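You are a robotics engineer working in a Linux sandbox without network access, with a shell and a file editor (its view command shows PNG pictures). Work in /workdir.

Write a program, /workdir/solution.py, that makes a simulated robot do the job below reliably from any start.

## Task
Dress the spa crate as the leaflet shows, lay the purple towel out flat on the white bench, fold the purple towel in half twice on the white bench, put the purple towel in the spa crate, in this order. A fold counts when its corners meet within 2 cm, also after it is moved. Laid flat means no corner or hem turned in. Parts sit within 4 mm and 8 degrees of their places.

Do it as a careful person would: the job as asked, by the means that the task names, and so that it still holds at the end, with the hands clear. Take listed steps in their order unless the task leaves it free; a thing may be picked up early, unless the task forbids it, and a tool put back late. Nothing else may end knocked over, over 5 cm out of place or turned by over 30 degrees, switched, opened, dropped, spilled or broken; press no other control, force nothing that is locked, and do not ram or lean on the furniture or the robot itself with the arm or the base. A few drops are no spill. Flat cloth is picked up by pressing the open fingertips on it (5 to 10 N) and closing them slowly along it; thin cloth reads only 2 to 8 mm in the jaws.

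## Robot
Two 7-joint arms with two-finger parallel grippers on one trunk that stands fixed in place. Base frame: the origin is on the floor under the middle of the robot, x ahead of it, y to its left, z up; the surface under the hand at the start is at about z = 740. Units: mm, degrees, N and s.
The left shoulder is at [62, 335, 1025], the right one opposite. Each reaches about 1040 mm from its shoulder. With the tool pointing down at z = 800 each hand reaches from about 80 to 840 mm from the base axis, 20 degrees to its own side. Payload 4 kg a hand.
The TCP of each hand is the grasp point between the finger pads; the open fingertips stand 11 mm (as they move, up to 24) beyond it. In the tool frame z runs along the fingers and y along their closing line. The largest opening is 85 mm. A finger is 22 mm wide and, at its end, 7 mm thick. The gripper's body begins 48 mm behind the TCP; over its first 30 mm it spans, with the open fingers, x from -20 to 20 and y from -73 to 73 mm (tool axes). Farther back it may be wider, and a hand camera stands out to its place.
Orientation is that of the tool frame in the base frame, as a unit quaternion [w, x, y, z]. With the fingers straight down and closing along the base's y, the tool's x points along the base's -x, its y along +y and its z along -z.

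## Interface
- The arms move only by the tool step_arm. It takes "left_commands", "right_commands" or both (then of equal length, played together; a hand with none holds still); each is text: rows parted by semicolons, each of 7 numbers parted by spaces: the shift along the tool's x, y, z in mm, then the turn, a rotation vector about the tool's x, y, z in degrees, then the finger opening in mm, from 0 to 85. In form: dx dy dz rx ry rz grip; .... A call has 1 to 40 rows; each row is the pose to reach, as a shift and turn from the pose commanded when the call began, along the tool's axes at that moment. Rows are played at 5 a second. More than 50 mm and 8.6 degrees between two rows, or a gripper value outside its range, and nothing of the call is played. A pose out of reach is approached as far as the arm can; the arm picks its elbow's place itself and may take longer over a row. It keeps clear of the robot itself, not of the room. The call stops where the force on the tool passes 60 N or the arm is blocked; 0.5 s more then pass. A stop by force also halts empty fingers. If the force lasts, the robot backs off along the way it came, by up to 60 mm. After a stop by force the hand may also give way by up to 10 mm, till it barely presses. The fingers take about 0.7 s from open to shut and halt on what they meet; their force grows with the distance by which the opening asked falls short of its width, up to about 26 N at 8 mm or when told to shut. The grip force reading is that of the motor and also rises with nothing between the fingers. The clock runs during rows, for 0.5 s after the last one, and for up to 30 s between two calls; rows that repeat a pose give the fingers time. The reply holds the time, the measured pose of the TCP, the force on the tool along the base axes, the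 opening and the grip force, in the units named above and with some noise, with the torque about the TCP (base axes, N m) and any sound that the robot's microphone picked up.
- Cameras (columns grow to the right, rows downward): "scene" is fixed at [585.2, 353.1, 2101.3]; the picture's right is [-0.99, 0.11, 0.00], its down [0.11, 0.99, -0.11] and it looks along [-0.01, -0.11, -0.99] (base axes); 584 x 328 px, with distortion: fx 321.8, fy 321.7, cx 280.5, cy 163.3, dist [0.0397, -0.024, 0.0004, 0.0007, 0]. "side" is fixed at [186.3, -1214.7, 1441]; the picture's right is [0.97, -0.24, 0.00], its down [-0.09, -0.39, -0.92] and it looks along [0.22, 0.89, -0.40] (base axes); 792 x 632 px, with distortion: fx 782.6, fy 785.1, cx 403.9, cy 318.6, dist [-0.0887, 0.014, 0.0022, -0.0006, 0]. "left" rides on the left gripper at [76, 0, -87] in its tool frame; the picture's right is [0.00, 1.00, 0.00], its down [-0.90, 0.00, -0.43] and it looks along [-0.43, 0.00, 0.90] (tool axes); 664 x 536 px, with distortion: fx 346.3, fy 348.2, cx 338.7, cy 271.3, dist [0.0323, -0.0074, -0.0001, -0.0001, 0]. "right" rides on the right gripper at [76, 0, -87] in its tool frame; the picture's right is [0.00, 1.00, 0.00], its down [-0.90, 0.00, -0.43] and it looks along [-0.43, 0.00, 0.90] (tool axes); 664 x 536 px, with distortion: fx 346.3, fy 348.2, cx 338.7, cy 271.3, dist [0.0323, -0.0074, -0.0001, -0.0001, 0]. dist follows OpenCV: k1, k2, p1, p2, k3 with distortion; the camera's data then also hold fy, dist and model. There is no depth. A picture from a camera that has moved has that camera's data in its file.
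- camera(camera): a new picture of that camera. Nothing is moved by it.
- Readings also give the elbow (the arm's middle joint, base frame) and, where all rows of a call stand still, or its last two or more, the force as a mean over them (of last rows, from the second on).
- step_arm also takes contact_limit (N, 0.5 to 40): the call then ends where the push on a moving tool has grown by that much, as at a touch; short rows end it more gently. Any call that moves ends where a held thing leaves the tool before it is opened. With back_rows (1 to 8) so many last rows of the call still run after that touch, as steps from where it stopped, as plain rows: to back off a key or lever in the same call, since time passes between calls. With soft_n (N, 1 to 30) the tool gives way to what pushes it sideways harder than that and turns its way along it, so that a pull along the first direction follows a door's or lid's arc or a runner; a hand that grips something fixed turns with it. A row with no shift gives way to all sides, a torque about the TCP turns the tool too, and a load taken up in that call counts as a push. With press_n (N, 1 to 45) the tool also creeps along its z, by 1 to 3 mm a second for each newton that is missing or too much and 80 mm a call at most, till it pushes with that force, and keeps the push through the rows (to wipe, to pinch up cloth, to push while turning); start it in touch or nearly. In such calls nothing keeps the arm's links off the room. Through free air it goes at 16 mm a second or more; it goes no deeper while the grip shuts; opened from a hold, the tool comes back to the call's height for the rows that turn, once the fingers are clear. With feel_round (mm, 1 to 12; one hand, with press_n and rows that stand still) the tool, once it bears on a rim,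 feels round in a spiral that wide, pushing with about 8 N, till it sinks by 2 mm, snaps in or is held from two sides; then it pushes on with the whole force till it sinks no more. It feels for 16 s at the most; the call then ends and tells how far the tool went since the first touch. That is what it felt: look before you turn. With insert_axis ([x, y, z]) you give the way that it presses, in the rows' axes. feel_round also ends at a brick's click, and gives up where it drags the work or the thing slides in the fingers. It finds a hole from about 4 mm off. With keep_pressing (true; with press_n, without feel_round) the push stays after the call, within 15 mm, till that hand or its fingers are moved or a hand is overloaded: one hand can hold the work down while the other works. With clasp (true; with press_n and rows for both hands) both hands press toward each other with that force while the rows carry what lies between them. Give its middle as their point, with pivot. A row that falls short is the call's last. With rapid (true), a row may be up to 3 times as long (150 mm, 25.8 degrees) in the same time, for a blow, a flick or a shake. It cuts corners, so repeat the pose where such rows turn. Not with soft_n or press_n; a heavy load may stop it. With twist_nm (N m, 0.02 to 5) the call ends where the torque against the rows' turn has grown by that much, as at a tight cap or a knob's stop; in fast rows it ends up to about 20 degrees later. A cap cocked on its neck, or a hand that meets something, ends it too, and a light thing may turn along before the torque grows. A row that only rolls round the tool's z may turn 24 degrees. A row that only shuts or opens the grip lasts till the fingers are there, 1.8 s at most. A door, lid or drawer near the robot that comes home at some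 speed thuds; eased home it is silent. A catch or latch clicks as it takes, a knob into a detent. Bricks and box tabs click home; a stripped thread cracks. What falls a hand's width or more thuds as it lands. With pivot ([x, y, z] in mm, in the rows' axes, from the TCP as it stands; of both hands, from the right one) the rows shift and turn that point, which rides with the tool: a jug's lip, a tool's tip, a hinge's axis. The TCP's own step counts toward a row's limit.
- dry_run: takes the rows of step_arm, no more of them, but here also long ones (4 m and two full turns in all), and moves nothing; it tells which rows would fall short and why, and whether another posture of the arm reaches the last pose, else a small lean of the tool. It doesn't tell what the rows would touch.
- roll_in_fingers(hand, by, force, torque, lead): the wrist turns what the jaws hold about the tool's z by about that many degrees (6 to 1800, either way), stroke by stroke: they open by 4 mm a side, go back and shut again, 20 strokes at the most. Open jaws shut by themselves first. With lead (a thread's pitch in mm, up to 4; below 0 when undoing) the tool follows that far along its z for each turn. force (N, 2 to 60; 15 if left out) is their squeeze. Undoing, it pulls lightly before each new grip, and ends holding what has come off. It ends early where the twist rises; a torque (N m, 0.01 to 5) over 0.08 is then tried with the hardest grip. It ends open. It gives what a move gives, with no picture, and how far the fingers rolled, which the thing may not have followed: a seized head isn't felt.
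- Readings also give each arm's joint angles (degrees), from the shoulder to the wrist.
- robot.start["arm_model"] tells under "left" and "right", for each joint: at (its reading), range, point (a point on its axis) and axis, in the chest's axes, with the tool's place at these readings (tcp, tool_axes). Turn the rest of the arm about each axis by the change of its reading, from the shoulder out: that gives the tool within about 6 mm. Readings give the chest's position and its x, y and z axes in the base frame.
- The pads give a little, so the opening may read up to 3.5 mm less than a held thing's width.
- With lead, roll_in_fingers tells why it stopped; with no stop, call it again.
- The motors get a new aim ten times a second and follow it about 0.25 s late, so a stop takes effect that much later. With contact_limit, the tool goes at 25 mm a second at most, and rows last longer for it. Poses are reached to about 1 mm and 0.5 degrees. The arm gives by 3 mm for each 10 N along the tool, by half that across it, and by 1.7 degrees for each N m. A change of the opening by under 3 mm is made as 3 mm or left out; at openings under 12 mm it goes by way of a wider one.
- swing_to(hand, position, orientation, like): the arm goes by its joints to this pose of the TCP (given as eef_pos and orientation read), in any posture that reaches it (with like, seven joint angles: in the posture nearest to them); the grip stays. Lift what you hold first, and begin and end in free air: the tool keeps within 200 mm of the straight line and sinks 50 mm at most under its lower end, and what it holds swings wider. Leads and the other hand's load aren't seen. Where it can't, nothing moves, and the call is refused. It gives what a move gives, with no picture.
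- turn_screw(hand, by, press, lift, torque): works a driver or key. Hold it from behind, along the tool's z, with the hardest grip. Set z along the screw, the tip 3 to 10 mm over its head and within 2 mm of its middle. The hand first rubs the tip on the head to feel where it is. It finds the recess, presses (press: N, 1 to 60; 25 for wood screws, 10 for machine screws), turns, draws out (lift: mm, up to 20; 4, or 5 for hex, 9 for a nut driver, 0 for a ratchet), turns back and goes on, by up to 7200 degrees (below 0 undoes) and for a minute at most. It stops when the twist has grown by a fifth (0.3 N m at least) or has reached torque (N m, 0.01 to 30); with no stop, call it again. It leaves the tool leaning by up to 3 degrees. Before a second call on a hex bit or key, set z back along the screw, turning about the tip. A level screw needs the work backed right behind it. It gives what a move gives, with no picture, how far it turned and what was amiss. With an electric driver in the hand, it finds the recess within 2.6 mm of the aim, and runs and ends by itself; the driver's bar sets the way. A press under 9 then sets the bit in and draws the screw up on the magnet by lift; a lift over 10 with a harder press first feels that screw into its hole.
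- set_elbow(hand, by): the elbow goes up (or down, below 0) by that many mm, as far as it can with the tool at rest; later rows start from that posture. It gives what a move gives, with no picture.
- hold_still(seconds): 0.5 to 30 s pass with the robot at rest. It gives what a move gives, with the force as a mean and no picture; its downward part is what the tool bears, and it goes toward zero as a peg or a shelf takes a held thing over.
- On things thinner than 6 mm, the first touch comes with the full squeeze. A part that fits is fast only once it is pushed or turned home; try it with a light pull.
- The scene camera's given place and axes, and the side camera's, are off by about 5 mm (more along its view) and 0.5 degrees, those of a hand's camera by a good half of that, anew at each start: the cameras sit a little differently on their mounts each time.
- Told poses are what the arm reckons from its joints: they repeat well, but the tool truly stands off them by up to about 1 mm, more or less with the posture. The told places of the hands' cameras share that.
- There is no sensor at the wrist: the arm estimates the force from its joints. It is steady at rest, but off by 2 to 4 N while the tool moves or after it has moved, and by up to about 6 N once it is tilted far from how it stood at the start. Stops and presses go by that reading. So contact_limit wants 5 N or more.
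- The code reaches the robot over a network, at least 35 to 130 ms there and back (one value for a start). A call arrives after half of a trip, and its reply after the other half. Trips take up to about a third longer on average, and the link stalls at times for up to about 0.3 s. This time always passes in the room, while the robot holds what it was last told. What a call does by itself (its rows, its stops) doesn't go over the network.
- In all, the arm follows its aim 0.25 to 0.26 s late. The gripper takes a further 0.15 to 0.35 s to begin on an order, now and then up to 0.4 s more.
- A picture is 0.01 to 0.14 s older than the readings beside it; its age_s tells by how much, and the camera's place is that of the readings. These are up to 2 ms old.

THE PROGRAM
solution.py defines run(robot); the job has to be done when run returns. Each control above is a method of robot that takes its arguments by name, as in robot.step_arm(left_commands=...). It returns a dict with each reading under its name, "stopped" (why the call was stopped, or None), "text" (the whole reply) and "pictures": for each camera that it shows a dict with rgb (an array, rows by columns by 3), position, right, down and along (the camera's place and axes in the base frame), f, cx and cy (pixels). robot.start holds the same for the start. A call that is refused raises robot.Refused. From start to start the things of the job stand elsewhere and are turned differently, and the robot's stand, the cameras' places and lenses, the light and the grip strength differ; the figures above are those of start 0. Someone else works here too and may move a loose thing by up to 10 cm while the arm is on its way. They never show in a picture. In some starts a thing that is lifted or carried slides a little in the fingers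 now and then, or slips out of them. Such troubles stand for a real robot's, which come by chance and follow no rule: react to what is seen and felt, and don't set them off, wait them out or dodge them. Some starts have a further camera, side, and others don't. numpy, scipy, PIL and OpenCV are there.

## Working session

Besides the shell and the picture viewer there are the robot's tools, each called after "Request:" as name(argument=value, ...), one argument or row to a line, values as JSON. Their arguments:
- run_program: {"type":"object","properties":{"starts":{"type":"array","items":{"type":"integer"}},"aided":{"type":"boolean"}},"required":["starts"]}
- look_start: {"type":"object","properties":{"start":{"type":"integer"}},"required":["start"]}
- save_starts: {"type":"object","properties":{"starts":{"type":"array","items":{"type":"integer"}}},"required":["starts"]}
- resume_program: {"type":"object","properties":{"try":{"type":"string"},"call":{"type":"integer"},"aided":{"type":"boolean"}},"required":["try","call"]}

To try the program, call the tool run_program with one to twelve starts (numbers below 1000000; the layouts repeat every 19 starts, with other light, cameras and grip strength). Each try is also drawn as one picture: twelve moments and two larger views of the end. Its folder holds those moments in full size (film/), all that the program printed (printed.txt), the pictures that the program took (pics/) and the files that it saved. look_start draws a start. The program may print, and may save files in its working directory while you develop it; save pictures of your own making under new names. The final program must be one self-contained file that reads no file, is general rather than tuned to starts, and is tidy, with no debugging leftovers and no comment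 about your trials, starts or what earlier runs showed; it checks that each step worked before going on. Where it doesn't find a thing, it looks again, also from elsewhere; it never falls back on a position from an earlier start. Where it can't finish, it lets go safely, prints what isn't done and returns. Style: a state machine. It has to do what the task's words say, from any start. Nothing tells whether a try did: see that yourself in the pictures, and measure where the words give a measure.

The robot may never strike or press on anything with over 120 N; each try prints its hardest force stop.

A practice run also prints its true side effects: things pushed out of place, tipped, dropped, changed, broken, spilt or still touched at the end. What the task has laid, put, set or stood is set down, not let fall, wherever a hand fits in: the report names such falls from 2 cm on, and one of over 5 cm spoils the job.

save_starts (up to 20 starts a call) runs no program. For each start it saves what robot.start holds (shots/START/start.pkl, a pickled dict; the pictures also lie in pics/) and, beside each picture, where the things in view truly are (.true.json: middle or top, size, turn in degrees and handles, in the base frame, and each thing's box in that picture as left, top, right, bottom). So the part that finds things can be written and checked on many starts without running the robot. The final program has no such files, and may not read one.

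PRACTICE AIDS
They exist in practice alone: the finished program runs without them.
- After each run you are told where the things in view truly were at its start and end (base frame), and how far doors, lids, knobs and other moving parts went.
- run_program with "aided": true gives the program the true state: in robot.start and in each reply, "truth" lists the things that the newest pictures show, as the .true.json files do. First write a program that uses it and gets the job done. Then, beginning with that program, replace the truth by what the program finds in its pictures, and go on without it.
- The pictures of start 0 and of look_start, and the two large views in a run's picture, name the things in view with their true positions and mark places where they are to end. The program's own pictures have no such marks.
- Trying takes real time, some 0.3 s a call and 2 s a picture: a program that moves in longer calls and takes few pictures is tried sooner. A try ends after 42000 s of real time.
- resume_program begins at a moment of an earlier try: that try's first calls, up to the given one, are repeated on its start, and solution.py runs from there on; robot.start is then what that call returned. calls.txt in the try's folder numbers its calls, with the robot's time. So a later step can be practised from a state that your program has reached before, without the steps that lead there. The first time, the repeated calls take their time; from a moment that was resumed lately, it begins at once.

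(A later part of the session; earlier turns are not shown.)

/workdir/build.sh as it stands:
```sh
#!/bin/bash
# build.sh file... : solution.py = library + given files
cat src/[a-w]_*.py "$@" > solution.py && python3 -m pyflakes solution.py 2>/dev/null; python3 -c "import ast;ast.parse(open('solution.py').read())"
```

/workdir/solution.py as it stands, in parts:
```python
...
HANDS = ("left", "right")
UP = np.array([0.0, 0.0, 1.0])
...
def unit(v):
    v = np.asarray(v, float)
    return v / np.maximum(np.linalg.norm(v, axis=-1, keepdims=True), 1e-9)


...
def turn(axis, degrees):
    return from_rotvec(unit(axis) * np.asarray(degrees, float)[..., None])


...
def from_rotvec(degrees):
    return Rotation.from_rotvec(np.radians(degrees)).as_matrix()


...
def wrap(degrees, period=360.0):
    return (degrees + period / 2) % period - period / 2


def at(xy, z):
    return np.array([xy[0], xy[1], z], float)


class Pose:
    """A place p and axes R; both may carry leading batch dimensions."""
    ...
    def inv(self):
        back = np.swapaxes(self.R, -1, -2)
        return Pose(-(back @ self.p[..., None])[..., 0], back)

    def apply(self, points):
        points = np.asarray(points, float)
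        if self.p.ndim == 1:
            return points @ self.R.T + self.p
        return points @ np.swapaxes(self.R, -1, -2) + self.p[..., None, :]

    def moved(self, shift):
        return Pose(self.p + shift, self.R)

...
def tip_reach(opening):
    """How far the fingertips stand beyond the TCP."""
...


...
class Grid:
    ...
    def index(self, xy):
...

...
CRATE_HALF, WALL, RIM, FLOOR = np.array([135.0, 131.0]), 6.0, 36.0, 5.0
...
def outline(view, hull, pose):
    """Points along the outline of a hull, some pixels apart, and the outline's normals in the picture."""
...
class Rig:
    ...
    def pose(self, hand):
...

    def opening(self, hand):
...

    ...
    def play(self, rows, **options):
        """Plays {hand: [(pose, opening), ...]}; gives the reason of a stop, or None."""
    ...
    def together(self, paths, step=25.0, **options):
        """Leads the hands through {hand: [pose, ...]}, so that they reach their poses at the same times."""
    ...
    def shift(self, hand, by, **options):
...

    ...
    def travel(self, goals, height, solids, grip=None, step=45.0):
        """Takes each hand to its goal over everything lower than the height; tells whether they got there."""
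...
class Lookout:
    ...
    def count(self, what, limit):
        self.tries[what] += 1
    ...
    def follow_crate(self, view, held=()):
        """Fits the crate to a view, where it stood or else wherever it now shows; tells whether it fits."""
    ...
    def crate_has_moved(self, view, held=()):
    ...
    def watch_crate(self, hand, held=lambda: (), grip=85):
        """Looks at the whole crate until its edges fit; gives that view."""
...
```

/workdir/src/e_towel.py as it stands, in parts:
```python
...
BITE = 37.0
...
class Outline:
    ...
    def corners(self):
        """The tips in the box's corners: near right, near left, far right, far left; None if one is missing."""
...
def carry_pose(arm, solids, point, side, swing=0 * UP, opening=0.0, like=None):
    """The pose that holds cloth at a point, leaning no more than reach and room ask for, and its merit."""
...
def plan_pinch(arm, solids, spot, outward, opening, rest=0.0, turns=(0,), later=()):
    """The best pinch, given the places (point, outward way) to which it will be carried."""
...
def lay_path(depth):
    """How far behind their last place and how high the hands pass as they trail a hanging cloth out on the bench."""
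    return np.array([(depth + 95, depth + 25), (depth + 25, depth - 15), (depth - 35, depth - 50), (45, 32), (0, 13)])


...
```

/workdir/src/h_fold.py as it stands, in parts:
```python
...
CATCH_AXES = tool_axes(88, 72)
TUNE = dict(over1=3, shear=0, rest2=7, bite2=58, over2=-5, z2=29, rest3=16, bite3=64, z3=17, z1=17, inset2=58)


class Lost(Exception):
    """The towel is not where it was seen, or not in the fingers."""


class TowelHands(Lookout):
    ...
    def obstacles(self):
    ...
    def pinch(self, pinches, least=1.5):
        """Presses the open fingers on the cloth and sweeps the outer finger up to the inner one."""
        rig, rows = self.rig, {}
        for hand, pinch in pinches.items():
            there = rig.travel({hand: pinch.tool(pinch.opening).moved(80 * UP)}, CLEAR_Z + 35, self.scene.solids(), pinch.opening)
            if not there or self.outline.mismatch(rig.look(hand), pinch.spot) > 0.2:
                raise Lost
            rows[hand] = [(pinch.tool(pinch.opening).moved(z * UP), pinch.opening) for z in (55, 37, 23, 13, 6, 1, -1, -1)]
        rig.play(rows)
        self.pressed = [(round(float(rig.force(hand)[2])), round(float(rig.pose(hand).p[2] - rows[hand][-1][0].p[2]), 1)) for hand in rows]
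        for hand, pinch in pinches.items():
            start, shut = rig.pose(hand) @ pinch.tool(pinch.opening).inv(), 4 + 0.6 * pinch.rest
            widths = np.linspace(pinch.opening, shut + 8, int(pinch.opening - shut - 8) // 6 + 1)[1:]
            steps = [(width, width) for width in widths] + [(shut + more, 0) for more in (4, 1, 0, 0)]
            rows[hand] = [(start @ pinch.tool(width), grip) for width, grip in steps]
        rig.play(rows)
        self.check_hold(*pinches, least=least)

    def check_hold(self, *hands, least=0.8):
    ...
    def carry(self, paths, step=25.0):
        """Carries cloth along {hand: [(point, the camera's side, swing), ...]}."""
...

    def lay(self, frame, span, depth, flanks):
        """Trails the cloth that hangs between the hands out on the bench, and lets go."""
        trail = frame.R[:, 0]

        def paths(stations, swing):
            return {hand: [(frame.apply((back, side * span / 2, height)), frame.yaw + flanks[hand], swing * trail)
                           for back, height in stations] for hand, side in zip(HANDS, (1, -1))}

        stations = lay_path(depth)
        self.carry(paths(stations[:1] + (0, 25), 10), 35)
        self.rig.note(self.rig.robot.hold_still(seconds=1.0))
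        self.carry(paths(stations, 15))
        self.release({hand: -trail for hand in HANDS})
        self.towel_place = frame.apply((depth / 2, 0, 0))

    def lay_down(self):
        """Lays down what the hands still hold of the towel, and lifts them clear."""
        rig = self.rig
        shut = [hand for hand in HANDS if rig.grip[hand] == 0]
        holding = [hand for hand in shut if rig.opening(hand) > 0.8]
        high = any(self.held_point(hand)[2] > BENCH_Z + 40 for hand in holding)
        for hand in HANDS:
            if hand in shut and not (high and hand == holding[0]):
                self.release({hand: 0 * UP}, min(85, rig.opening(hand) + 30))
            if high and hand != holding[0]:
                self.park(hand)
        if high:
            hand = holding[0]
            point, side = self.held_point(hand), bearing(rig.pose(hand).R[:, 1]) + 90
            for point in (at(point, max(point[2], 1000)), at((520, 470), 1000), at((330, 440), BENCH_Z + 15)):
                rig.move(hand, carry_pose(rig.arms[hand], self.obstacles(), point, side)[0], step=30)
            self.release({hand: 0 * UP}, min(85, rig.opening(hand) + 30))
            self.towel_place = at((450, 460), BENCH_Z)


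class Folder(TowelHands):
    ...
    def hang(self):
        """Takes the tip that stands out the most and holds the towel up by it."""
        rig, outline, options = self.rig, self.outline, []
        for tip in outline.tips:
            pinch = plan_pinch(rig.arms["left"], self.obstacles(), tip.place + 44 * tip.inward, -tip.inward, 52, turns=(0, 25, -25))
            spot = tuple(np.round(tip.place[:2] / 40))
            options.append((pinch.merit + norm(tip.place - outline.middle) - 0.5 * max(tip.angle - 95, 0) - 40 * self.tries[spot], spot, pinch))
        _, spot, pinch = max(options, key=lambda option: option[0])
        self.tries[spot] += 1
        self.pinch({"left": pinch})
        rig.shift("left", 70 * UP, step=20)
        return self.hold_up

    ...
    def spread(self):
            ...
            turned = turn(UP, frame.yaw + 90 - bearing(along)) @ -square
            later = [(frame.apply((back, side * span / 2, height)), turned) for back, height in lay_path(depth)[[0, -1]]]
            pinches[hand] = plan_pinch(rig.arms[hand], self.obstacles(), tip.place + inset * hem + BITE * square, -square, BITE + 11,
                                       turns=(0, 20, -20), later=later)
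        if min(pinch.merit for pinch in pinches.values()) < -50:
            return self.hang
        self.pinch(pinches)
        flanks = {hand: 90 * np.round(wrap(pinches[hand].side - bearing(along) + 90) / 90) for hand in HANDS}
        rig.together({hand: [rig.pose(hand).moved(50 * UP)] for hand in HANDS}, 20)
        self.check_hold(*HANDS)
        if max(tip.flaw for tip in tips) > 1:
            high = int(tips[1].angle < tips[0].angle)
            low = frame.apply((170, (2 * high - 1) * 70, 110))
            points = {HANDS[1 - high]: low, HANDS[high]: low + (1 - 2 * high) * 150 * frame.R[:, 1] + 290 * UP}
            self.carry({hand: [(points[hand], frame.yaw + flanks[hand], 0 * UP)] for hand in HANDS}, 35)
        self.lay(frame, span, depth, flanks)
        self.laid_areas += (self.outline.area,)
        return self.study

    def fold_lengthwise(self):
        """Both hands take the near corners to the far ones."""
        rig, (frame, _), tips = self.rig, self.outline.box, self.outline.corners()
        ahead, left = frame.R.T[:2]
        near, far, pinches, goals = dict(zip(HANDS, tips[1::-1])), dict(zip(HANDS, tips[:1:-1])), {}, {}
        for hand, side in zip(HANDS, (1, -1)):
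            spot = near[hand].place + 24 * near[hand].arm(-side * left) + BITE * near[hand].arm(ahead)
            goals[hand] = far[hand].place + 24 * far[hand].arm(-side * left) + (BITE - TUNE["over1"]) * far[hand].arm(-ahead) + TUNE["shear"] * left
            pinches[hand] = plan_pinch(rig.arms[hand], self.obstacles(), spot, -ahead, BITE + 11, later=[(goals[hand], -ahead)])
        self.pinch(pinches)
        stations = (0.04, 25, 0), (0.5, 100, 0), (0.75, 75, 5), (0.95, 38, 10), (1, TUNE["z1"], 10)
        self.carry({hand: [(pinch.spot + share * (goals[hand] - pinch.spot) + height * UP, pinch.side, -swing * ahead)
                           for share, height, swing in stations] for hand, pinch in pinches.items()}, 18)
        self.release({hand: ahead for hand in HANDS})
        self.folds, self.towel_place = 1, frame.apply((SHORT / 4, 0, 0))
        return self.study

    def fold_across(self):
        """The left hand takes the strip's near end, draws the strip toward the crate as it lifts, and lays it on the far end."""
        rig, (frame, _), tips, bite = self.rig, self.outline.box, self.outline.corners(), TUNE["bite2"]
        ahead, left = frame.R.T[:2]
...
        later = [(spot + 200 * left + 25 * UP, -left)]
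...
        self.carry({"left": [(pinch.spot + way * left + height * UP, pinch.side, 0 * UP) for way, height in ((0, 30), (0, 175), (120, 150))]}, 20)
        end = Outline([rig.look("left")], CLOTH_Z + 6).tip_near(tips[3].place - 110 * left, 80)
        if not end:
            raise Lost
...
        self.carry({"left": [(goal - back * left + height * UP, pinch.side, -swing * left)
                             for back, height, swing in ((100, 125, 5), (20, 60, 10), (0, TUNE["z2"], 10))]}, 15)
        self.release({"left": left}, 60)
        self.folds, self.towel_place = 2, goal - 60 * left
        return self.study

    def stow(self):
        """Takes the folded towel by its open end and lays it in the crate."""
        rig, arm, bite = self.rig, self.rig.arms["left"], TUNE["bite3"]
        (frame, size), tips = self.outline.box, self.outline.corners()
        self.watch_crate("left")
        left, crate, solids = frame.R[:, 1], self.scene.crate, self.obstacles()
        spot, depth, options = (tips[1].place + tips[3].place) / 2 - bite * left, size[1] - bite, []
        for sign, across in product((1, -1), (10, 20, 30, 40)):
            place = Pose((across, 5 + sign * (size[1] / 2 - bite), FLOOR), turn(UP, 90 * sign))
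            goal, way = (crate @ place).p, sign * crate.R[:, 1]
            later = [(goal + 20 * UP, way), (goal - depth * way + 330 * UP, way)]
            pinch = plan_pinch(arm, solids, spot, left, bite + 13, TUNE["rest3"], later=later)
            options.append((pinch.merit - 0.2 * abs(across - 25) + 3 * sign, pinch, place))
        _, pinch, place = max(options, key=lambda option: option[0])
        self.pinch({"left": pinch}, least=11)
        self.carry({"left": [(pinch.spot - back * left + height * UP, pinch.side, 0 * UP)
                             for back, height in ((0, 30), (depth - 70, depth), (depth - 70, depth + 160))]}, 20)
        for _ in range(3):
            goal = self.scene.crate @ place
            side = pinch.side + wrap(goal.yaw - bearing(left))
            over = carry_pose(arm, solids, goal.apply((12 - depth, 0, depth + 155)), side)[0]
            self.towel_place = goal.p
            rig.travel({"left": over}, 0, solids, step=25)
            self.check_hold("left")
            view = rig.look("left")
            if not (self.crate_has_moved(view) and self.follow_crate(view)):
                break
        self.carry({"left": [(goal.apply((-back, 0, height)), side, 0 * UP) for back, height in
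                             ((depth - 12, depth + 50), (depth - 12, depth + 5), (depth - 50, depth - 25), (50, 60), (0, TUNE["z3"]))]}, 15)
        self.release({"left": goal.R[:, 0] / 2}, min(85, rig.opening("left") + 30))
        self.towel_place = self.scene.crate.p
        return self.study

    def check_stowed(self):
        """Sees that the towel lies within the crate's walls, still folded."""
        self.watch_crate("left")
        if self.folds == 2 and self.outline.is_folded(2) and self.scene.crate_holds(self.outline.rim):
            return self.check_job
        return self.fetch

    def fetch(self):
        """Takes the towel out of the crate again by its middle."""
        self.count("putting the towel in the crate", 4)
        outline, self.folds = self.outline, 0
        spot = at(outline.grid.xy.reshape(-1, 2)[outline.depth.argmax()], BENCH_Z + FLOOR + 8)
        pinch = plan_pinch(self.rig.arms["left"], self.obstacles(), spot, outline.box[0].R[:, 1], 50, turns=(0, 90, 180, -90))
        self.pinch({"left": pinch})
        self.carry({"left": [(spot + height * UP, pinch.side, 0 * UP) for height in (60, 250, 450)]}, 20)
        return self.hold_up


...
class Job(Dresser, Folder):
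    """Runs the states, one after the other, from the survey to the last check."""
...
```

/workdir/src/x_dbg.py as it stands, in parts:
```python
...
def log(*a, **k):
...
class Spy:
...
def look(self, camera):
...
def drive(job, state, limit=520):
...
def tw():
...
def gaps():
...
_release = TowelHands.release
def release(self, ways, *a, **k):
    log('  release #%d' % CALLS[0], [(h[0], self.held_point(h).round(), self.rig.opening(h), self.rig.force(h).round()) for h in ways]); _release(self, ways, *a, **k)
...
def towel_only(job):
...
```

```bash
cd /workdir; python3 - <<'EOF'
p='src/h_fold.py'; s=open(p).read()
def rep(a,b):
    global s
    assert s.count(a)==1,(s.count(a),a)
    s=s.replace(a,b)
def block(a,b,new):
    global s
    i=s.index(a); j=s.index(b,i); s=s[:i]+new+s[j:]
block('TUNE = dict','\n\n\nclass Lost',"TUNE = dict(over1=2, shear=11, z1=7, rest2=7, bite2=52, inset2=35, over2=3, z2=15, rest3=16, bite3=58, inset3=36, alpha3=35, z3=15, tip=12)")
rep('''        rig.play(rows)
        self.check_hold(*pinches, least=least)
''','''        rig.play(rows)
        self.check_hold(*pinches, least=least)
        rig.together({hand: [rig.pose(hand).moved(28 * UP)] for hand in pinches}, 14)
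''')
block('    def release(self','    def lay(self','''    def release(self, ways, opening):
        """One finger stays put on the cloth while the other opens along the hand's way and lets the edge down; then both rise."""
        rig, rows = self.rig, {}
        for hand, way in ways.items():
            here, now = rig.pose(hand), rig.opening(hand)
            rear = -np.sign(here.R[:, 1] @ way)
            pin, widths = here.apply((0, rear * now / 2, tip_reach(now))), np.arange(max(13, now + 4), opening + 5, 5).clip(0, 85)
            rows[hand] = []
            for width in [widths[0], *widths, widths[-1], widths[-1]]:
                axes = from_rotvec(np.cross(way, UP) * TUNE["tip"] * width / opening) @ here.R
                rows[hand].append((Pose(pin - axes @ (0, rear * width / 2, tip_reach(width)), axes), width))
            rows[hand] += [(rows[hand][-1][0].moved(z * UP), widths[-1]) for z in (4, 10, 20, 35, 55, 80, 110)]
        rig.play(rows)

    def drop_hold(self, hand):
        self.release({hand: unit(at(self.rig.pose(hand).R[:, 1], 0))}, self.rig.opening(hand) + 30)

''')
rep("self.release({hand: -trail for hand in HANDS})","self.release({hand: -trail for hand in HANDS}, BITE + 13)")
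s=s.replace("self.release({hand: 0 * UP}, min(85, rig.opening(hand) + 30))","self.drop_hold(hand)")
rep("self.carry(paths(stations, 15))","self.carry(paths(stations, 10))")
rep("        rig.shift(\"left\", 70 * UP, step=20)\n","        rig.shift(\"left\", 45 * UP, step=20)\n")
rep('''        rig.together({hand: [rig.pose(hand).moved(50 * UP)] for hand in HANDS}, 20)
        self.check_hold(*HANDS)
''','')
rep("stations = (0.04, 25, 0), (0.5, 100, 0), (0.75, 75, 5), (0.95, 38, 10), (1, TUNE[\"z1\"], 10)","stations = (0.1, 40, 0), (0.5, 98, 0), (0.75, 75, 5), (0.95, 38, 6), (1, 17, 6), (1, TUNE[\"z1\"], 6)")
rep("self.release({hand: ahead for hand in HANDS})","self.release({hand: ahead for hand in HANDS}, BITE + 13)")
rep("((0, 30), (0, 175), (120, 150))","((0, 175), (120, 150))")
rep('''((100, 125, 5), (20, 60, 10), (0, TUNE["z2"], 10))]}, 15)
        self.release({"left": left}, 60)''','''((100, 125, 5), (20, 60, 6), (0, 29, 6), (0, TUNE["z2"], 6))]}, 15)
        self.release({"left": left}, bite + 13)''')
block('    def stow(self)','    def check_stowed','''    def stow(self):
        """Takes the folded towel where its corners meet, and trails it into the crate."""
        rig, arm, (frame, size) = self.rig, self.rig.arms["left"], self.outline.box
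        inside = np.array([TUNE["inset3"], TUNE["bite3"], 0])
        hold = Pose(frame.inv().apply(self.outline.corners()[3].place) - inside, turn(UP, 90 - TUNE["alpha3"]))
        outward, start = hold.R[:, 0], frame @ hold
        tail, depth = inside @ outward, (hold.p + at(size / 2, 0)) @ outward
        self.watch_crate("left")
        solids, options = self.obstacles(), []
        for yaw, across in product((0, 180), (20, 30, 40)):
            place = Pose((across, 3, FLOOR), turn(UP, yaw)) @ hold
            goal = self.scene.crate @ place
            later = [(goal.apply(point), goal.R[:, 0]) for point in ((0, 0, 15), (-depth, 0, 330))]
            pinch = plan_pinch(arm, solids, start.p, start.R[:, 0], tail + 13, TUNE["rest3"], later=later)
            options.append((pinch.merit - 0.4 * abs(across - 30) - 0.05 * yaw, pinch, place))
        _, pinch, place = max(options, key=lambda option: option[0])
        self.pinch({"left": pinch}, least=11)
        self.carry({"left": [(start.apply((70 - depth, 0, depth + more)), pinch.side, 0 * UP) for more in (0, 160)]}, 20)
        for _ in range(3):
            goal = self.scene.crate @ place
            side = pinch.side + wrap(goal.yaw - start.yaw)
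            over = carry_pose(arm, solids, goal.apply((12 - depth, 0, depth + 155)), side)[0]
            self.towel_place = goal.p
            rig.travel({"left": over}, 0, solids, step=25)
            self.check_hold("left")
            view = rig.look("left")
            if not (self.crate_has_moved(view) and self.follow_crate(view)):
                break
        stations = (depth - 12, depth + 50), (depth - 12, depth + 5), (depth - 50, depth - 25), (50, 60), (6, 28), (0, TUNE["z3"])
        self.carry({"left": [(goal.apply((-back, 0, height)), side, 0 * UP) for back, height in stations]}, 15)
        self.release({"left": goal.R[:, 0]}, tail - 12)
        self.towel_place = self.scene.crate.p
        return self.study

''')
rep('''for height in (60, 250, 450)]}, 20)
        return self.hold_up''','''for height in (250, 350)]}, 20)
        return self.let_down''')
open(p,'w').write(s)
p='src/e_towel.py'; s=open(p).read()
rep("(45, 32), (0, 13)])","(45, 32), (0, 4)])")
open(p,'w').write(s)
EOF
cat > exp.py <<'EOF'
PEEK = True
def run(robot):
    k = [1, 4, 3, 5, 6, 8, 9, 11, 12, 14, 17, 18].index(START)
    job = Job(Spy(robot)); lap = [k, 0]
    def tune():
        n = lap[0]; TUNE['shear'] = (8, 13)[n // 6 % 2]; TUNE['inset2'] = (33, 55)[n % 2]
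        TUNE['inset3'], TUNE['alpha3'], TUNE['bite3'] = ((36, 35, 58), (40, 0, 64), (73, 0, 64))[n % 3]
        log('TUNE', *[TUNE[k] for k in ('shear', 'inset2', 'inset3', 'alpha3')])
    def again():
        lap[0] += 7; lap[1] += 1
        if lap[1] > 1 or job.rig.robot.t > 520: return None
        tune(); job.watch_crate('left'); return job.fetch
    start = towel_only(job); job.check_stowed = again; tune()
    drive(job, start, 730); log('END t=%.0f' % job.rig.robot.t, tw(), gaps())
EOF
./build.sh src/x_dbg.py exp.py; python3 -m py_compile solution.py; tail -8 runs/021_start10/log.txt | cut -c1-200; N=12 MORE=see tools/lt 021 2 | head -8; grep -A8 -m1 "^spread" runs/021_start2/log.txt | cut -c1-170
```

```text
    outline = self.see_towel()
  File "solution.py", line 2159, in see_towel
    o = _see(self); pair, d = o.long_edge()
  File "solution.py", line 1732, in see_towel
    raise GiveUp("the towel doesn't show")
<run_path>.GiveUp: the towel doesn't show

END t=237 T 538,245,3 263,279,6 310,690,3 585,659,6 open 1.00 top 8 gaps 
== 2
spread #57 t=153 real=979  
  lay at [291. 535.] 0
    #60 step_arm  ['out of reach'] [] ('r', [270.4, 316.8, 907.4], [-0.1, -1.0, 0.5], 47.9)
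    #62 swing_to right
    #63 step_arm  ['out of reach'] [] ('r', [269.7, 322.0, 907.4], [1.1, -0.8, 0.4], 47.9)
  pinch #63 ['l [485. 597.] c1@43 lean 0/0 m-5', 'r [248. 350.] c2@47 lean 5/0 m-6'] None [47.9, 47.9]
  LOST at ['line 1923, in spread', 'line 2168, in pinch', 'line 1740, in pinch'] [47.9, 47.9]
  see #68 a0.501 box [245. 412.] doubt 2.1 ['c2@14', 'c1@1'] T 377,630,14 526,584,6 267,308,29 441,490,4 open 0.51 top 42
spread #68 t=188 real=1069  
```

```bash
cd /workdir; wc -l src/*.py exp.py solution.py; cat exp.py
```

```text
   175 src/a_base.py
   181 src/b_view.py
    93 src/c_crate.py
   226 src/d_parts.py
   249 src/e_plan.py
   281 src/e_towel.py
   157 src/f_rig.py
   335 src/g_dress.py
   352 src/h_fold.py
   152 src/x_dbg.py
     4 src/x_ids.py
    14 exp.py
  2215 solution.py
  4434 total
PEEK = True
def run(robot):
    k = [1, 4, 3, 5, 6, 8, 9, 11, 12, 14, 17, 18].index(START)
    job = Job(Spy(robot)); lap = [k, 0]
    def tune():
        n = lap[0]; TUNE['shear'] = (8, 13)[n // 6 % 2]; TUNE['inset2'] = (33, 55)[n % 2]
        TUNE['inset3'], TUNE['alpha3'], TUNE['bite3'] = ((36, 35, 58), (40, 0, 64), (73, 0, 64))[n % 3]
        log('TUNE', *[TUNE[k] for k in ('shear', 'inset2', 'inset3', 'alpha3')])
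    def again():
        lap[0] += 7; lap[1] += 1
        if lap[1] > 1 or job.rig.robot.t > 520: return None
        tune(); job.watch_crate('left'); return job.fetch
    start = towel_only(job); job.check_stowed = again; tune()
    drive(job, start, 730); log('END t=%.0f' % job.rig.robot.t, tw(), gaps())
```

```bash
cd /workdir; cat src/h_fold.py
```

```text
# ---------------------------------------------------------------- the job: the towel

HANG = np.array([520.0, 385.0, 1375.0])
CATCH = np.array([550.0, 400.0, 910.0])
CATCH_AXES = tool_axes(88, 72)
TUNE = dict(over1=2, shear=11, z1=7, rest2=7, bite2=52, inset2=35, over2=3, z2=15, rest3=16, bite3=58, inset3=36, alpha3=35, z3=15, tip=12)


class Lost(Exception):
    """The towel is not where it was seen, or not in the fingers."""


class TowelHands(Lookout):
    """Seeing, taking, carrying and laying down cloth."""

    def obstacles(self):
        return [*SURROUNDINGS, *self.scene.things()]

    def see_towel(self):
        """Looks from two sides, or more, until the whole outline shows."""
        views = []
        for _ in range(6):
            place = at(np.clip(self.towel_place[:2], (380, -50), (700, 600)), BENCH_Z)
            views = views[-2:] + [self.view("left", place, 520, 12, views[-2:], grip=85)]
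            outline = Outline(views)
            if outline.area and outline.whole and len(views) > 1:
                self.outline, self.towel_place = outline, outline.middle
                return outline
            if not outline.area:
                self.park(*HANDS)
                outline, views = Outline([self.rig.look("scene")]), []
            self.towel_place = outline.middle if outline.area else at((450, 500), BENCH_Z)
        raise GiveUp("the towel doesn't show")

    def pinch(self, pinches, least=1.5):
        """Presses the open fingers on the cloth and sweeps the outer finger up to the inner one."""
        rig, rows = self.rig, {}
        for hand, pinch in pinches.items():
            there = rig.travel({hand: pinch.tool(pinch.opening).moved(80 * UP)}, CLEAR_Z + 35, self.scene.solids(), pinch.opening)
            if not there or self.outline.mismatch(rig.look(hand), pinch.spot) > 0.2:
                raise Lost
            rows[hand] = [(pinch.tool(pinch.opening).moved(z * UP), pinch.opening) for z in (55, 37, 23, 13, 6, 1, -1, -1)]
        rig.play(rows)
        self.pressed = [(round(float(rig.force(hand)[2])), round(float(rig.pose(hand).p[2] - rows[hand][-1][0].p[2]), 1)) for hand in rows]
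        for hand, pinch in pinches.items():
            start, shut = rig.pose(hand) @ pinch.tool(pinch.opening).inv(), 4 + 0.6 * pinch.rest
            widths = np.linspace(pinch.opening, shut + 8, int(pinch.opening - shut - 8) // 6 + 1)[1:]
            steps = [(width, width) for width in widths] + [(shut + more, 0) for more in (4, 1, 0, 0)]
            rows[hand] = [(start @ pinch.tool(width), grip) for width, grip in steps]
        rig.play(rows)
        self.check_hold(*pinches, least=least)
        rig.together({hand: [rig.pose(hand).moved(28 * UP)] for hand in pinches}, 14)

    def check_hold(self, *hands, least=0.8):
        if min(map(self.rig.opening, hands)) < least:
            raise Lost

    def carry(self, paths, step=25.0):
        """Carries cloth along {hand: [(point, the camera's side, swing), ...]}."""
        rig, poses = self.rig, {hand: [] for hand in paths}
        for hand, path in paths.items():
            pose = rig.pose(hand)
            for point, side, swing in path:
                pose = carry_pose(rig.arms[hand], self.obstacles(), point, side, swing, 45 * (point[2] < BENCH_Z + 35), pose)[0]
                poses[hand].append(pose)
        for _ in range(3):
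            stopped = rig.together(poses, step)
            self.check_hold(*paths)
            if not stopped:
                return
            if "left the tool" not in stopped:
                break
            first = np.argmin(sum(norm(Pose.stack(poses[hand]).p - rig.pose(hand).p) for hand in poses))
            poses = {hand: poses[hand][first:] for hand in poses}
        raise Lost

    def held_point(self, hand):
        return self.rig.pose(hand).apply(tip_reach(0) * UP)

    def release(self, ways, opening):
        """One finger stays put on the cloth while the other opens along the hand's way and lets the edge down; then both rise."""
        rig, rows = self.rig, {}
        for hand, way in ways.items():
            here, now = rig.pose(hand), rig.opening(hand)
            rear = -np.sign(here.R[:, 1] @ way)
            pin, widths = here.apply((0, rear * now / 2, tip_reach(now))), np.arange(max(13, now + 4), opening + 5, 5).clip(0, 85)
            rows[hand] = []
            for width in [widths[0], *widths, widths[-1], widths[-1]]:
                axes = from_rotvec(np.cross(way, UP) * TUNE["tip"] * width / opening) @ here.R
                rows[hand].append((Pose(pin - axes @ (0, rear * width / 2, tip_reach(width)), axes), width))
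            rows[hand] += [(rows[hand][-1][0].moved(z * UP), widths[-1]) for z in (4, 10, 20, 35, 55, 80, 110)]
        rig.play(rows)

    def drop_hold(self, hand):
        self.release({hand: unit(at(self.rig.pose(hand).R[:, 1], 0))}, self.rig.opening(hand) + 30)

    def lay(self, frame, span, depth, flanks):
        """Trails the cloth that hangs between the hands out on the bench, and lets go."""
        trail = frame.R[:, 0]

        def paths(stations, swing):
            return {hand: [(frame.apply((back, side * span / 2, height)), frame.yaw + flanks[hand], swing * trail)
                           for back, height in stations] for hand, side in zip(HANDS, (1, -1))}

        stations = lay_path(depth)
        self.carry(paths(stations[:1] + (0, 25), 10), 35)
        self.rig.note(self.rig.robot.hold_still(seconds=1.0))
        self.carry(paths(stations, 10))
        self.release({hand: -trail for hand in HANDS}, BITE + 13)
        self.towel_place = frame.apply((depth / 2, 0, 0))

    def lay_down(self):
        """Lays down what the hands still hold of the towel, and lifts them clear."""
        rig = self.rig
        shut = [hand for hand in HANDS if rig.grip[hand] == 0]
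        holding = [hand for hand in shut if rig.opening(hand) > 0.8]
        high = any(self.held_point(hand)[2] > BENCH_Z + 40 for hand in holding)
        for hand in HANDS:
            if hand in shut and not (high and hand == holding[0]):
                self.drop_hold(hand)
            if high and hand != holding[0]:
                self.park(hand)
        if high:
            hand = holding[0]
            point, side = self.held_point(hand), bearing(rig.pose(hand).R[:, 1]) + 90
            for point in (at(point, max(point[2], 1000)), at((520, 470), 1000), at((330, 440), BENCH_Z + 15)):
                rig.move(hand, carry_pose(rig.arms[hand], self.obstacles(), point, side)[0], step=30)
            self.drop_hold(hand)
            self.towel_place = at((450, 460), BENCH_Z)


class Folder(TowelHands):
    """The states that spread the towel, fold it and put it in the crate."""

    folds, laid_areas = 0, ()

    def let_down(self):
        self.lay_down()
        return self.study

    def study(self):
        """Chooses the next step from the towel's outline."""
        self.count("handling the towel", 40)
        outline = self.see_towel()
        if self.scene.crate_holds(outline.middle):
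            return self.check_stowed
        if self.folds and outline.is_folded(self.folds):
            return self.fold_across if self.folds == 1 else self.stow
        self.folds = 0
        if outline.is_flat():
            return self.fold_lengthwise
        self.pair, doubt = outline.long_edge()
        stuck = len(self.laid_areas) > 1 and outline.area < min(self.laid_areas[-2] + 4000, 0.9 * LONG * SHORT)
        return self.spread if doubt < 3 and outline.area > 0.42 * LONG * SHORT and not stuck else self.hang

    def hang(self):
        """Takes the tip that stands out the most and holds the towel up by it."""
        rig, outline, options = self.rig, self.outline, []
        for tip in outline.tips:
            pinch = plan_pinch(rig.arms["left"], self.obstacles(), tip.place + 44 * tip.inward, -tip.inward, 52, turns=(0, 25, -25))
            spot = tuple(np.round(tip.place[:2] / 40))
            options.append((pinch.merit + norm(tip.place - outline.middle) - 0.5 * max(tip.angle - 95, 0) - 40 * self.tries[spot], spot, pinch))
        _, spot, pinch = max(options, key=lambda option: option[0])
        self.tries[spot] += 1
        self.pinch({"left": pinch})
        rig.shift("left", 45 * UP, step=20)
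        return self.hold_up

    def hold_up(self):
        self.check_hold("left")
        self.rig.travel({"left": finger_pose(HANG, tool_axes(10, 35))}, 0, self.scene.solids(), step=35)
        self.check_hold("left")
        return self.catch

    def catch(self):
        """The lowest point of the hanging towel is a corner: the right hand takes it."""
        rig, solids, low, offsets = self.rig, self.scene.solids(), CATCH + 20 * UP, [105, -70]
        ahead, beside = unit(at(CATCH_AXES[:, 2], 0)), CATCH_AXES[:, 1]
        for _ in range(4):
            views, held = [], self.held_point("left")
            for offset in offsets:
                rig.travel({"right": Pose(low - 185 * ahead + offset * beside + 85 * UP, CATCH_AXES)}, 0, solids, 85)
                views.append(rig.look("right"))
            self.check_hold("left")
            seen, offsets = lowest_point(views, held), offsets[::-1]
            if seen is None:
                low = at(held, 930 + 90 * (low[2] < 980))
                continue
            low, tool = seen, Pose(seen + 28 * UP, CATCH_AXES).backed(-6)
            path = [tool.backed(110).moved(-20 * UP), tool.backed(20).moved(-15 * UP), tool]
            top = at(held + CATCH - low, min(held[2] + CATCH[2] - low[2], HANG[2]))
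            if comfort(rig.arms["right"], Pose.stack(path), 85, solids).min() < -10 and norm(top - held) > 25:
                self.carry({"left": [(top, 10, 0 * UP)]}, 10)
                low = low + top - held
            else:
                rig.move("right", *path, step=20, rest=1)
                rig.set_grip("right", 16, rows=6)
                rig.set_grip("right", 0)
                if rig.opening("right") > 1.5:
                    return self.lay_out
                rig.set_grip("right", 85)
                rig.move("right", path[0], step=20)
            rig.note(rig.robot.hold_still(seconds=4.0))
        raise Lost

    def lay_out(self):
        """Lays the towel down between the two points that the hands have taken."""
        rig = self.rig
        span, depth = norm(self.held_point("left") - self.held_point("right")) - 5, LONG * SHORT / DIAGONAL
        frame = plan_lay(rig.arms, self.scene, np.array([(-25, -span / 2 - 20), (depth, -100), (depth, 100), (-25, span / 2 + 20)]))
        self.lay(frame, span, depth, {"left": 0, "right": 90})
        self.laid_areas = ()
        return self.study

    def spread(self):
        """Takes the two ends of a long hem and lays the towel out from it."""
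        rig, tips = self.rig, sorted(self.pair, key=lambda tip: -tip.place @ heading(80))
        along, depth = unit(tips[0].place - tips[1].place), SHORT - BITE
        inward = np.cross(UP, along) * np.sign(np.cross(UP, along) @ (self.outline.middle - tips[0].place))
        insets = [np.clip(40 / np.tan(np.radians(min(tip.angle, 89))), 22, 45) for tip in tips]
        span = min(norm(tips[0].place - tips[1].place) + 14, LONG) - sum(insets)
        frame = plan_lay(rig.arms, self.scene, np.array([(-BITE, -LONG / 2), (depth, -LONG / 2), (depth, LONG / 2), (-BITE, LONG / 2)]))
        pinches = {}
        for hand, tip, inset, side in zip(HANDS, tips, insets, (1, -1)):
            hem = tip.arm(-side * along)
            square = np.cross(UP, hem) * np.sign(np.cross(UP, hem) @ tip.inward)
            turned = turn(UP, frame.yaw + 90 - bearing(along)) @ -square
            later = [(frame.apply((back, side * span / 2, height)), turned) for back, height in lay_path(depth)[[0, -1]]]
            pinches[hand] = plan_pinch(rig.arms[hand], self.obstacles(), tip.place + inset * hem + BITE * square, -square, BITE + 11,
                                       turns=(0, 20, -20), later=later)
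        if min(pinch.merit for pinch in pinches.values()) < -50:
            return self.hang
        self.pinch(pinches)
        flanks = {hand: 90 * np.round(wrap(pinches[hand].side - bearing(along) + 90) / 90) for hand in HANDS}
        if max(tip.flaw for tip in tips) > 1:
            high = int(tips[1].angle < tips[0].angle)
            low = frame.apply((170, (2 * high - 1) * 70, 110))
            points = {HANDS[1 - high]: low, HANDS[high]: low + (1 - 2 * high) * 150 * frame.R[:, 1] + 290 * UP}
            self.carry({hand: [(points[hand], frame.yaw + flanks[hand], 0 * UP)] for hand in HANDS}, 35)
        self.lay(frame, span, depth, flanks)
        self.laid_areas += (self.outline.area,)
        return self.study

    def fold_lengthwise(self):
        """Both hands take the near corners to the far ones."""
        rig, (frame, _), tips = self.rig, self.outline.box, self.outline.corners()
        ahead, left = frame.R.T[:2]
        near, far, pinches, goals = dict(zip(HANDS, tips[1::-1])), dict(zip(HANDS, tips[:1:-1])), {}, {}
        for hand, side in zip(HANDS, (1, -1)):
            spot = near[hand].place + 24 * near[hand].arm(-side * left) + BITE * near[hand].arm(ahead)
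            goals[hand] = far[hand].place + 24 * far[hand].arm(-side * left) + (BITE - TUNE["over1"]) * far[hand].arm(-ahead) + TUNE["shear"] * left
            pinches[hand] = plan_pinch(rig.arms[hand], self.obstacles(), spot, -ahead, BITE + 11, later=[(goals[hand], -ahead)])
        self.pinch(pinches)
        stations = (0.1, 40, 0), (0.5, 98, 0), (0.75, 75, 5), (0.95, 38, 6), (1, 17, 6), (1, TUNE["z1"], 6)
        self.carry({hand: [(pinch.spot + share * (goals[hand] - pinch.spot) + height * UP, pinch.side, -swing * ahead)
                           for share, height, swing in stations] for hand, pinch in pinches.items()}, 18)
        self.release({hand: ahead for hand in HANDS}, BITE + 13)
        self.folds, self.towel_place = 1, frame.apply((SHORT / 4, 0, 0))
        return self.study

    def fold_across(self):
        """The left hand takes the strip's near end, draws the strip toward the crate as it lifts, and lays it on the far end."""
        rig, (frame, _), tips, bite = self.rig, self.outline.box, self.outline.corners(), TUNE["bite2"]
        ahead, left = frame.R.T[:2]
        spot = tips[2].place + TUNE["inset2"] * unit(tips[0].place - tips[2].place) + bite * left
        later = [(spot + 200 * left + 25 * UP, -left)]
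        pinch = plan_pinch(rig.arms["left"], self.obstacles(), spot, -left, bite + 13, TUNE["rest2"], later=later)
        self.pinch({"left": pinch}, least=5)
        self.carry({"left": [(pinch.spot + way * left + height * UP, pinch.side, 0 * UP) for way, height in ((0, 175), (120, 150))]}, 20)
        end = Outline([rig.look("left")], CLOTH_Z + 6).tip_near(tips[3].place - 110 * left, 80)
        if not end:
            raise Lost
        goal = end.place + TUNE["inset2"] * end.arm(-ahead) + (bite - TUNE["over2"]) * end.arm(-left)
        self.carry({"left": [(goal - back * left + height * UP, pinch.side, -swing * left)
                             for back, height, swing in ((100, 125, 5), (20, 60, 6), (0, 29, 6), (0, TUNE["z2"], 6))]}, 15)
        self.release({"left": left}, bite + 13)
        self.folds, self.towel_place = 2, goal - 60 * left
        return self.study

    def stow(self):
        """Takes the folded towel where its corners meet, and trails it into the crate."""
        rig, arm, (frame, size) = self.rig, self.rig.arms["left"], self.outline.box
        inside = np.array([TUNE["inset3"], TUNE["bite3"], 0])
        hold = Pose(frame.inv().apply(self.outline.corners()[3].place) - inside, turn(UP, 90 - TUNE["alpha3"]))
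        outward, start = hold.R[:, 0], frame @ hold
        tail, depth = inside @ outward, (hold.p + at(size / 2, 0)) @ outward
        self.watch_crate("left")
        solids, options = self.obstacles(), []
        for yaw, across in product((0, 180), (20, 30, 40)):
            place = Pose((across, 3, FLOOR), turn(UP, yaw)) @ hold
            goal = self.scene.crate @ place
            later = [(goal.apply(point), goal.R[:, 0]) for point in ((0, 0, 15), (-depth, 0, 330))]
            pinch = plan_pinch(arm, solids, start.p, start.R[:, 0], tail + 13, TUNE["rest3"], later=later)
            options.append((pinch.merit - 0.4 * abs(across - 30) - 0.05 * yaw, pinch, place))
        _, pinch, place = max(options, key=lambda option: option[0])
        self.pinch({"left": pinch}, least=11)
        self.carry({"left": [(start.apply((70 - depth, 0, depth + more)), pinch.side, 0 * UP) for more in (0, 160)]}, 20)
        for _ in range(3):
            goal = self.scene.crate @ place
            side = pinch.side + wrap(goal.yaw - start.yaw)
            over = carry_pose(arm, solids, goal.apply((12 - depth, 0, depth + 155)), side)[0]
            self.towel_place = goal.p
            rig.travel({"left": over}, 0, solids, step=25)
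            self.check_hold("left")
            view = rig.look("left")
            if not (self.crate_has_moved(view) and self.follow_crate(view)):
                break
        stations = (depth - 12, depth + 50), (depth - 12, depth + 5), (depth - 50, depth - 25), (50, 60), (6, 28), (0, TUNE["z3"])
        self.carry({"left": [(goal.apply((-back, 0, height)), side, 0 * UP) for back, height in stations]}, 15)
        self.release({"left": goal.R[:, 0]}, tail - 12)
        self.towel_place = self.scene.crate.p
        return self.study

    def check_stowed(self):
        """Sees that the towel lies within the crate's walls, still folded."""
        self.watch_crate("left")
        if self.folds == 2 and self.outline.is_folded(2) and self.scene.crate_holds(self.outline.rim):
            return self.check_job
        return self.fetch

    def fetch(self):
        """Takes the towel out of the crate again by its middle."""
        self.count("putting the towel in the crate", 4)
        outline, self.folds = self.outline, 0
        spot = at(outline.grid.xy.reshape(-1, 2)[outline.depth.argmax()], BENCH_Z + FLOOR + 8)
        pinch = plan_pinch(self.rig.arms["left"], self.obstacles(), spot, outline.box[0].R[:, 1], 50, turns=(0, 90, 180, -90))
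        self.pinch({"left": pinch})
        self.carry({"left": [(spot + height * UP, pinch.side, 0 * UP) for height in (250, 350)]}, 20)
        return self.let_down


# ---------------------------------------------------------------- the job as a whole

class Job(Dresser, Folder):
    """Runs the states, one after the other, from the survey to the last check."""

    def turn_to_towel(self):
        if self.scene.towel:
            self.towel_place, self.scene.towel = self.scene.towel.pose.p, None
        return self.study

    def check_job(self):
        """Sees that the parts have stayed in their places while the towel was handled."""
        views = []
        for part in PARTS:
            if not self.confirm(part, "left", views):
                self.count("keeping the crate dressed", 2)
                return self.choose_part
        self.park(*HANDS)
        return None
```

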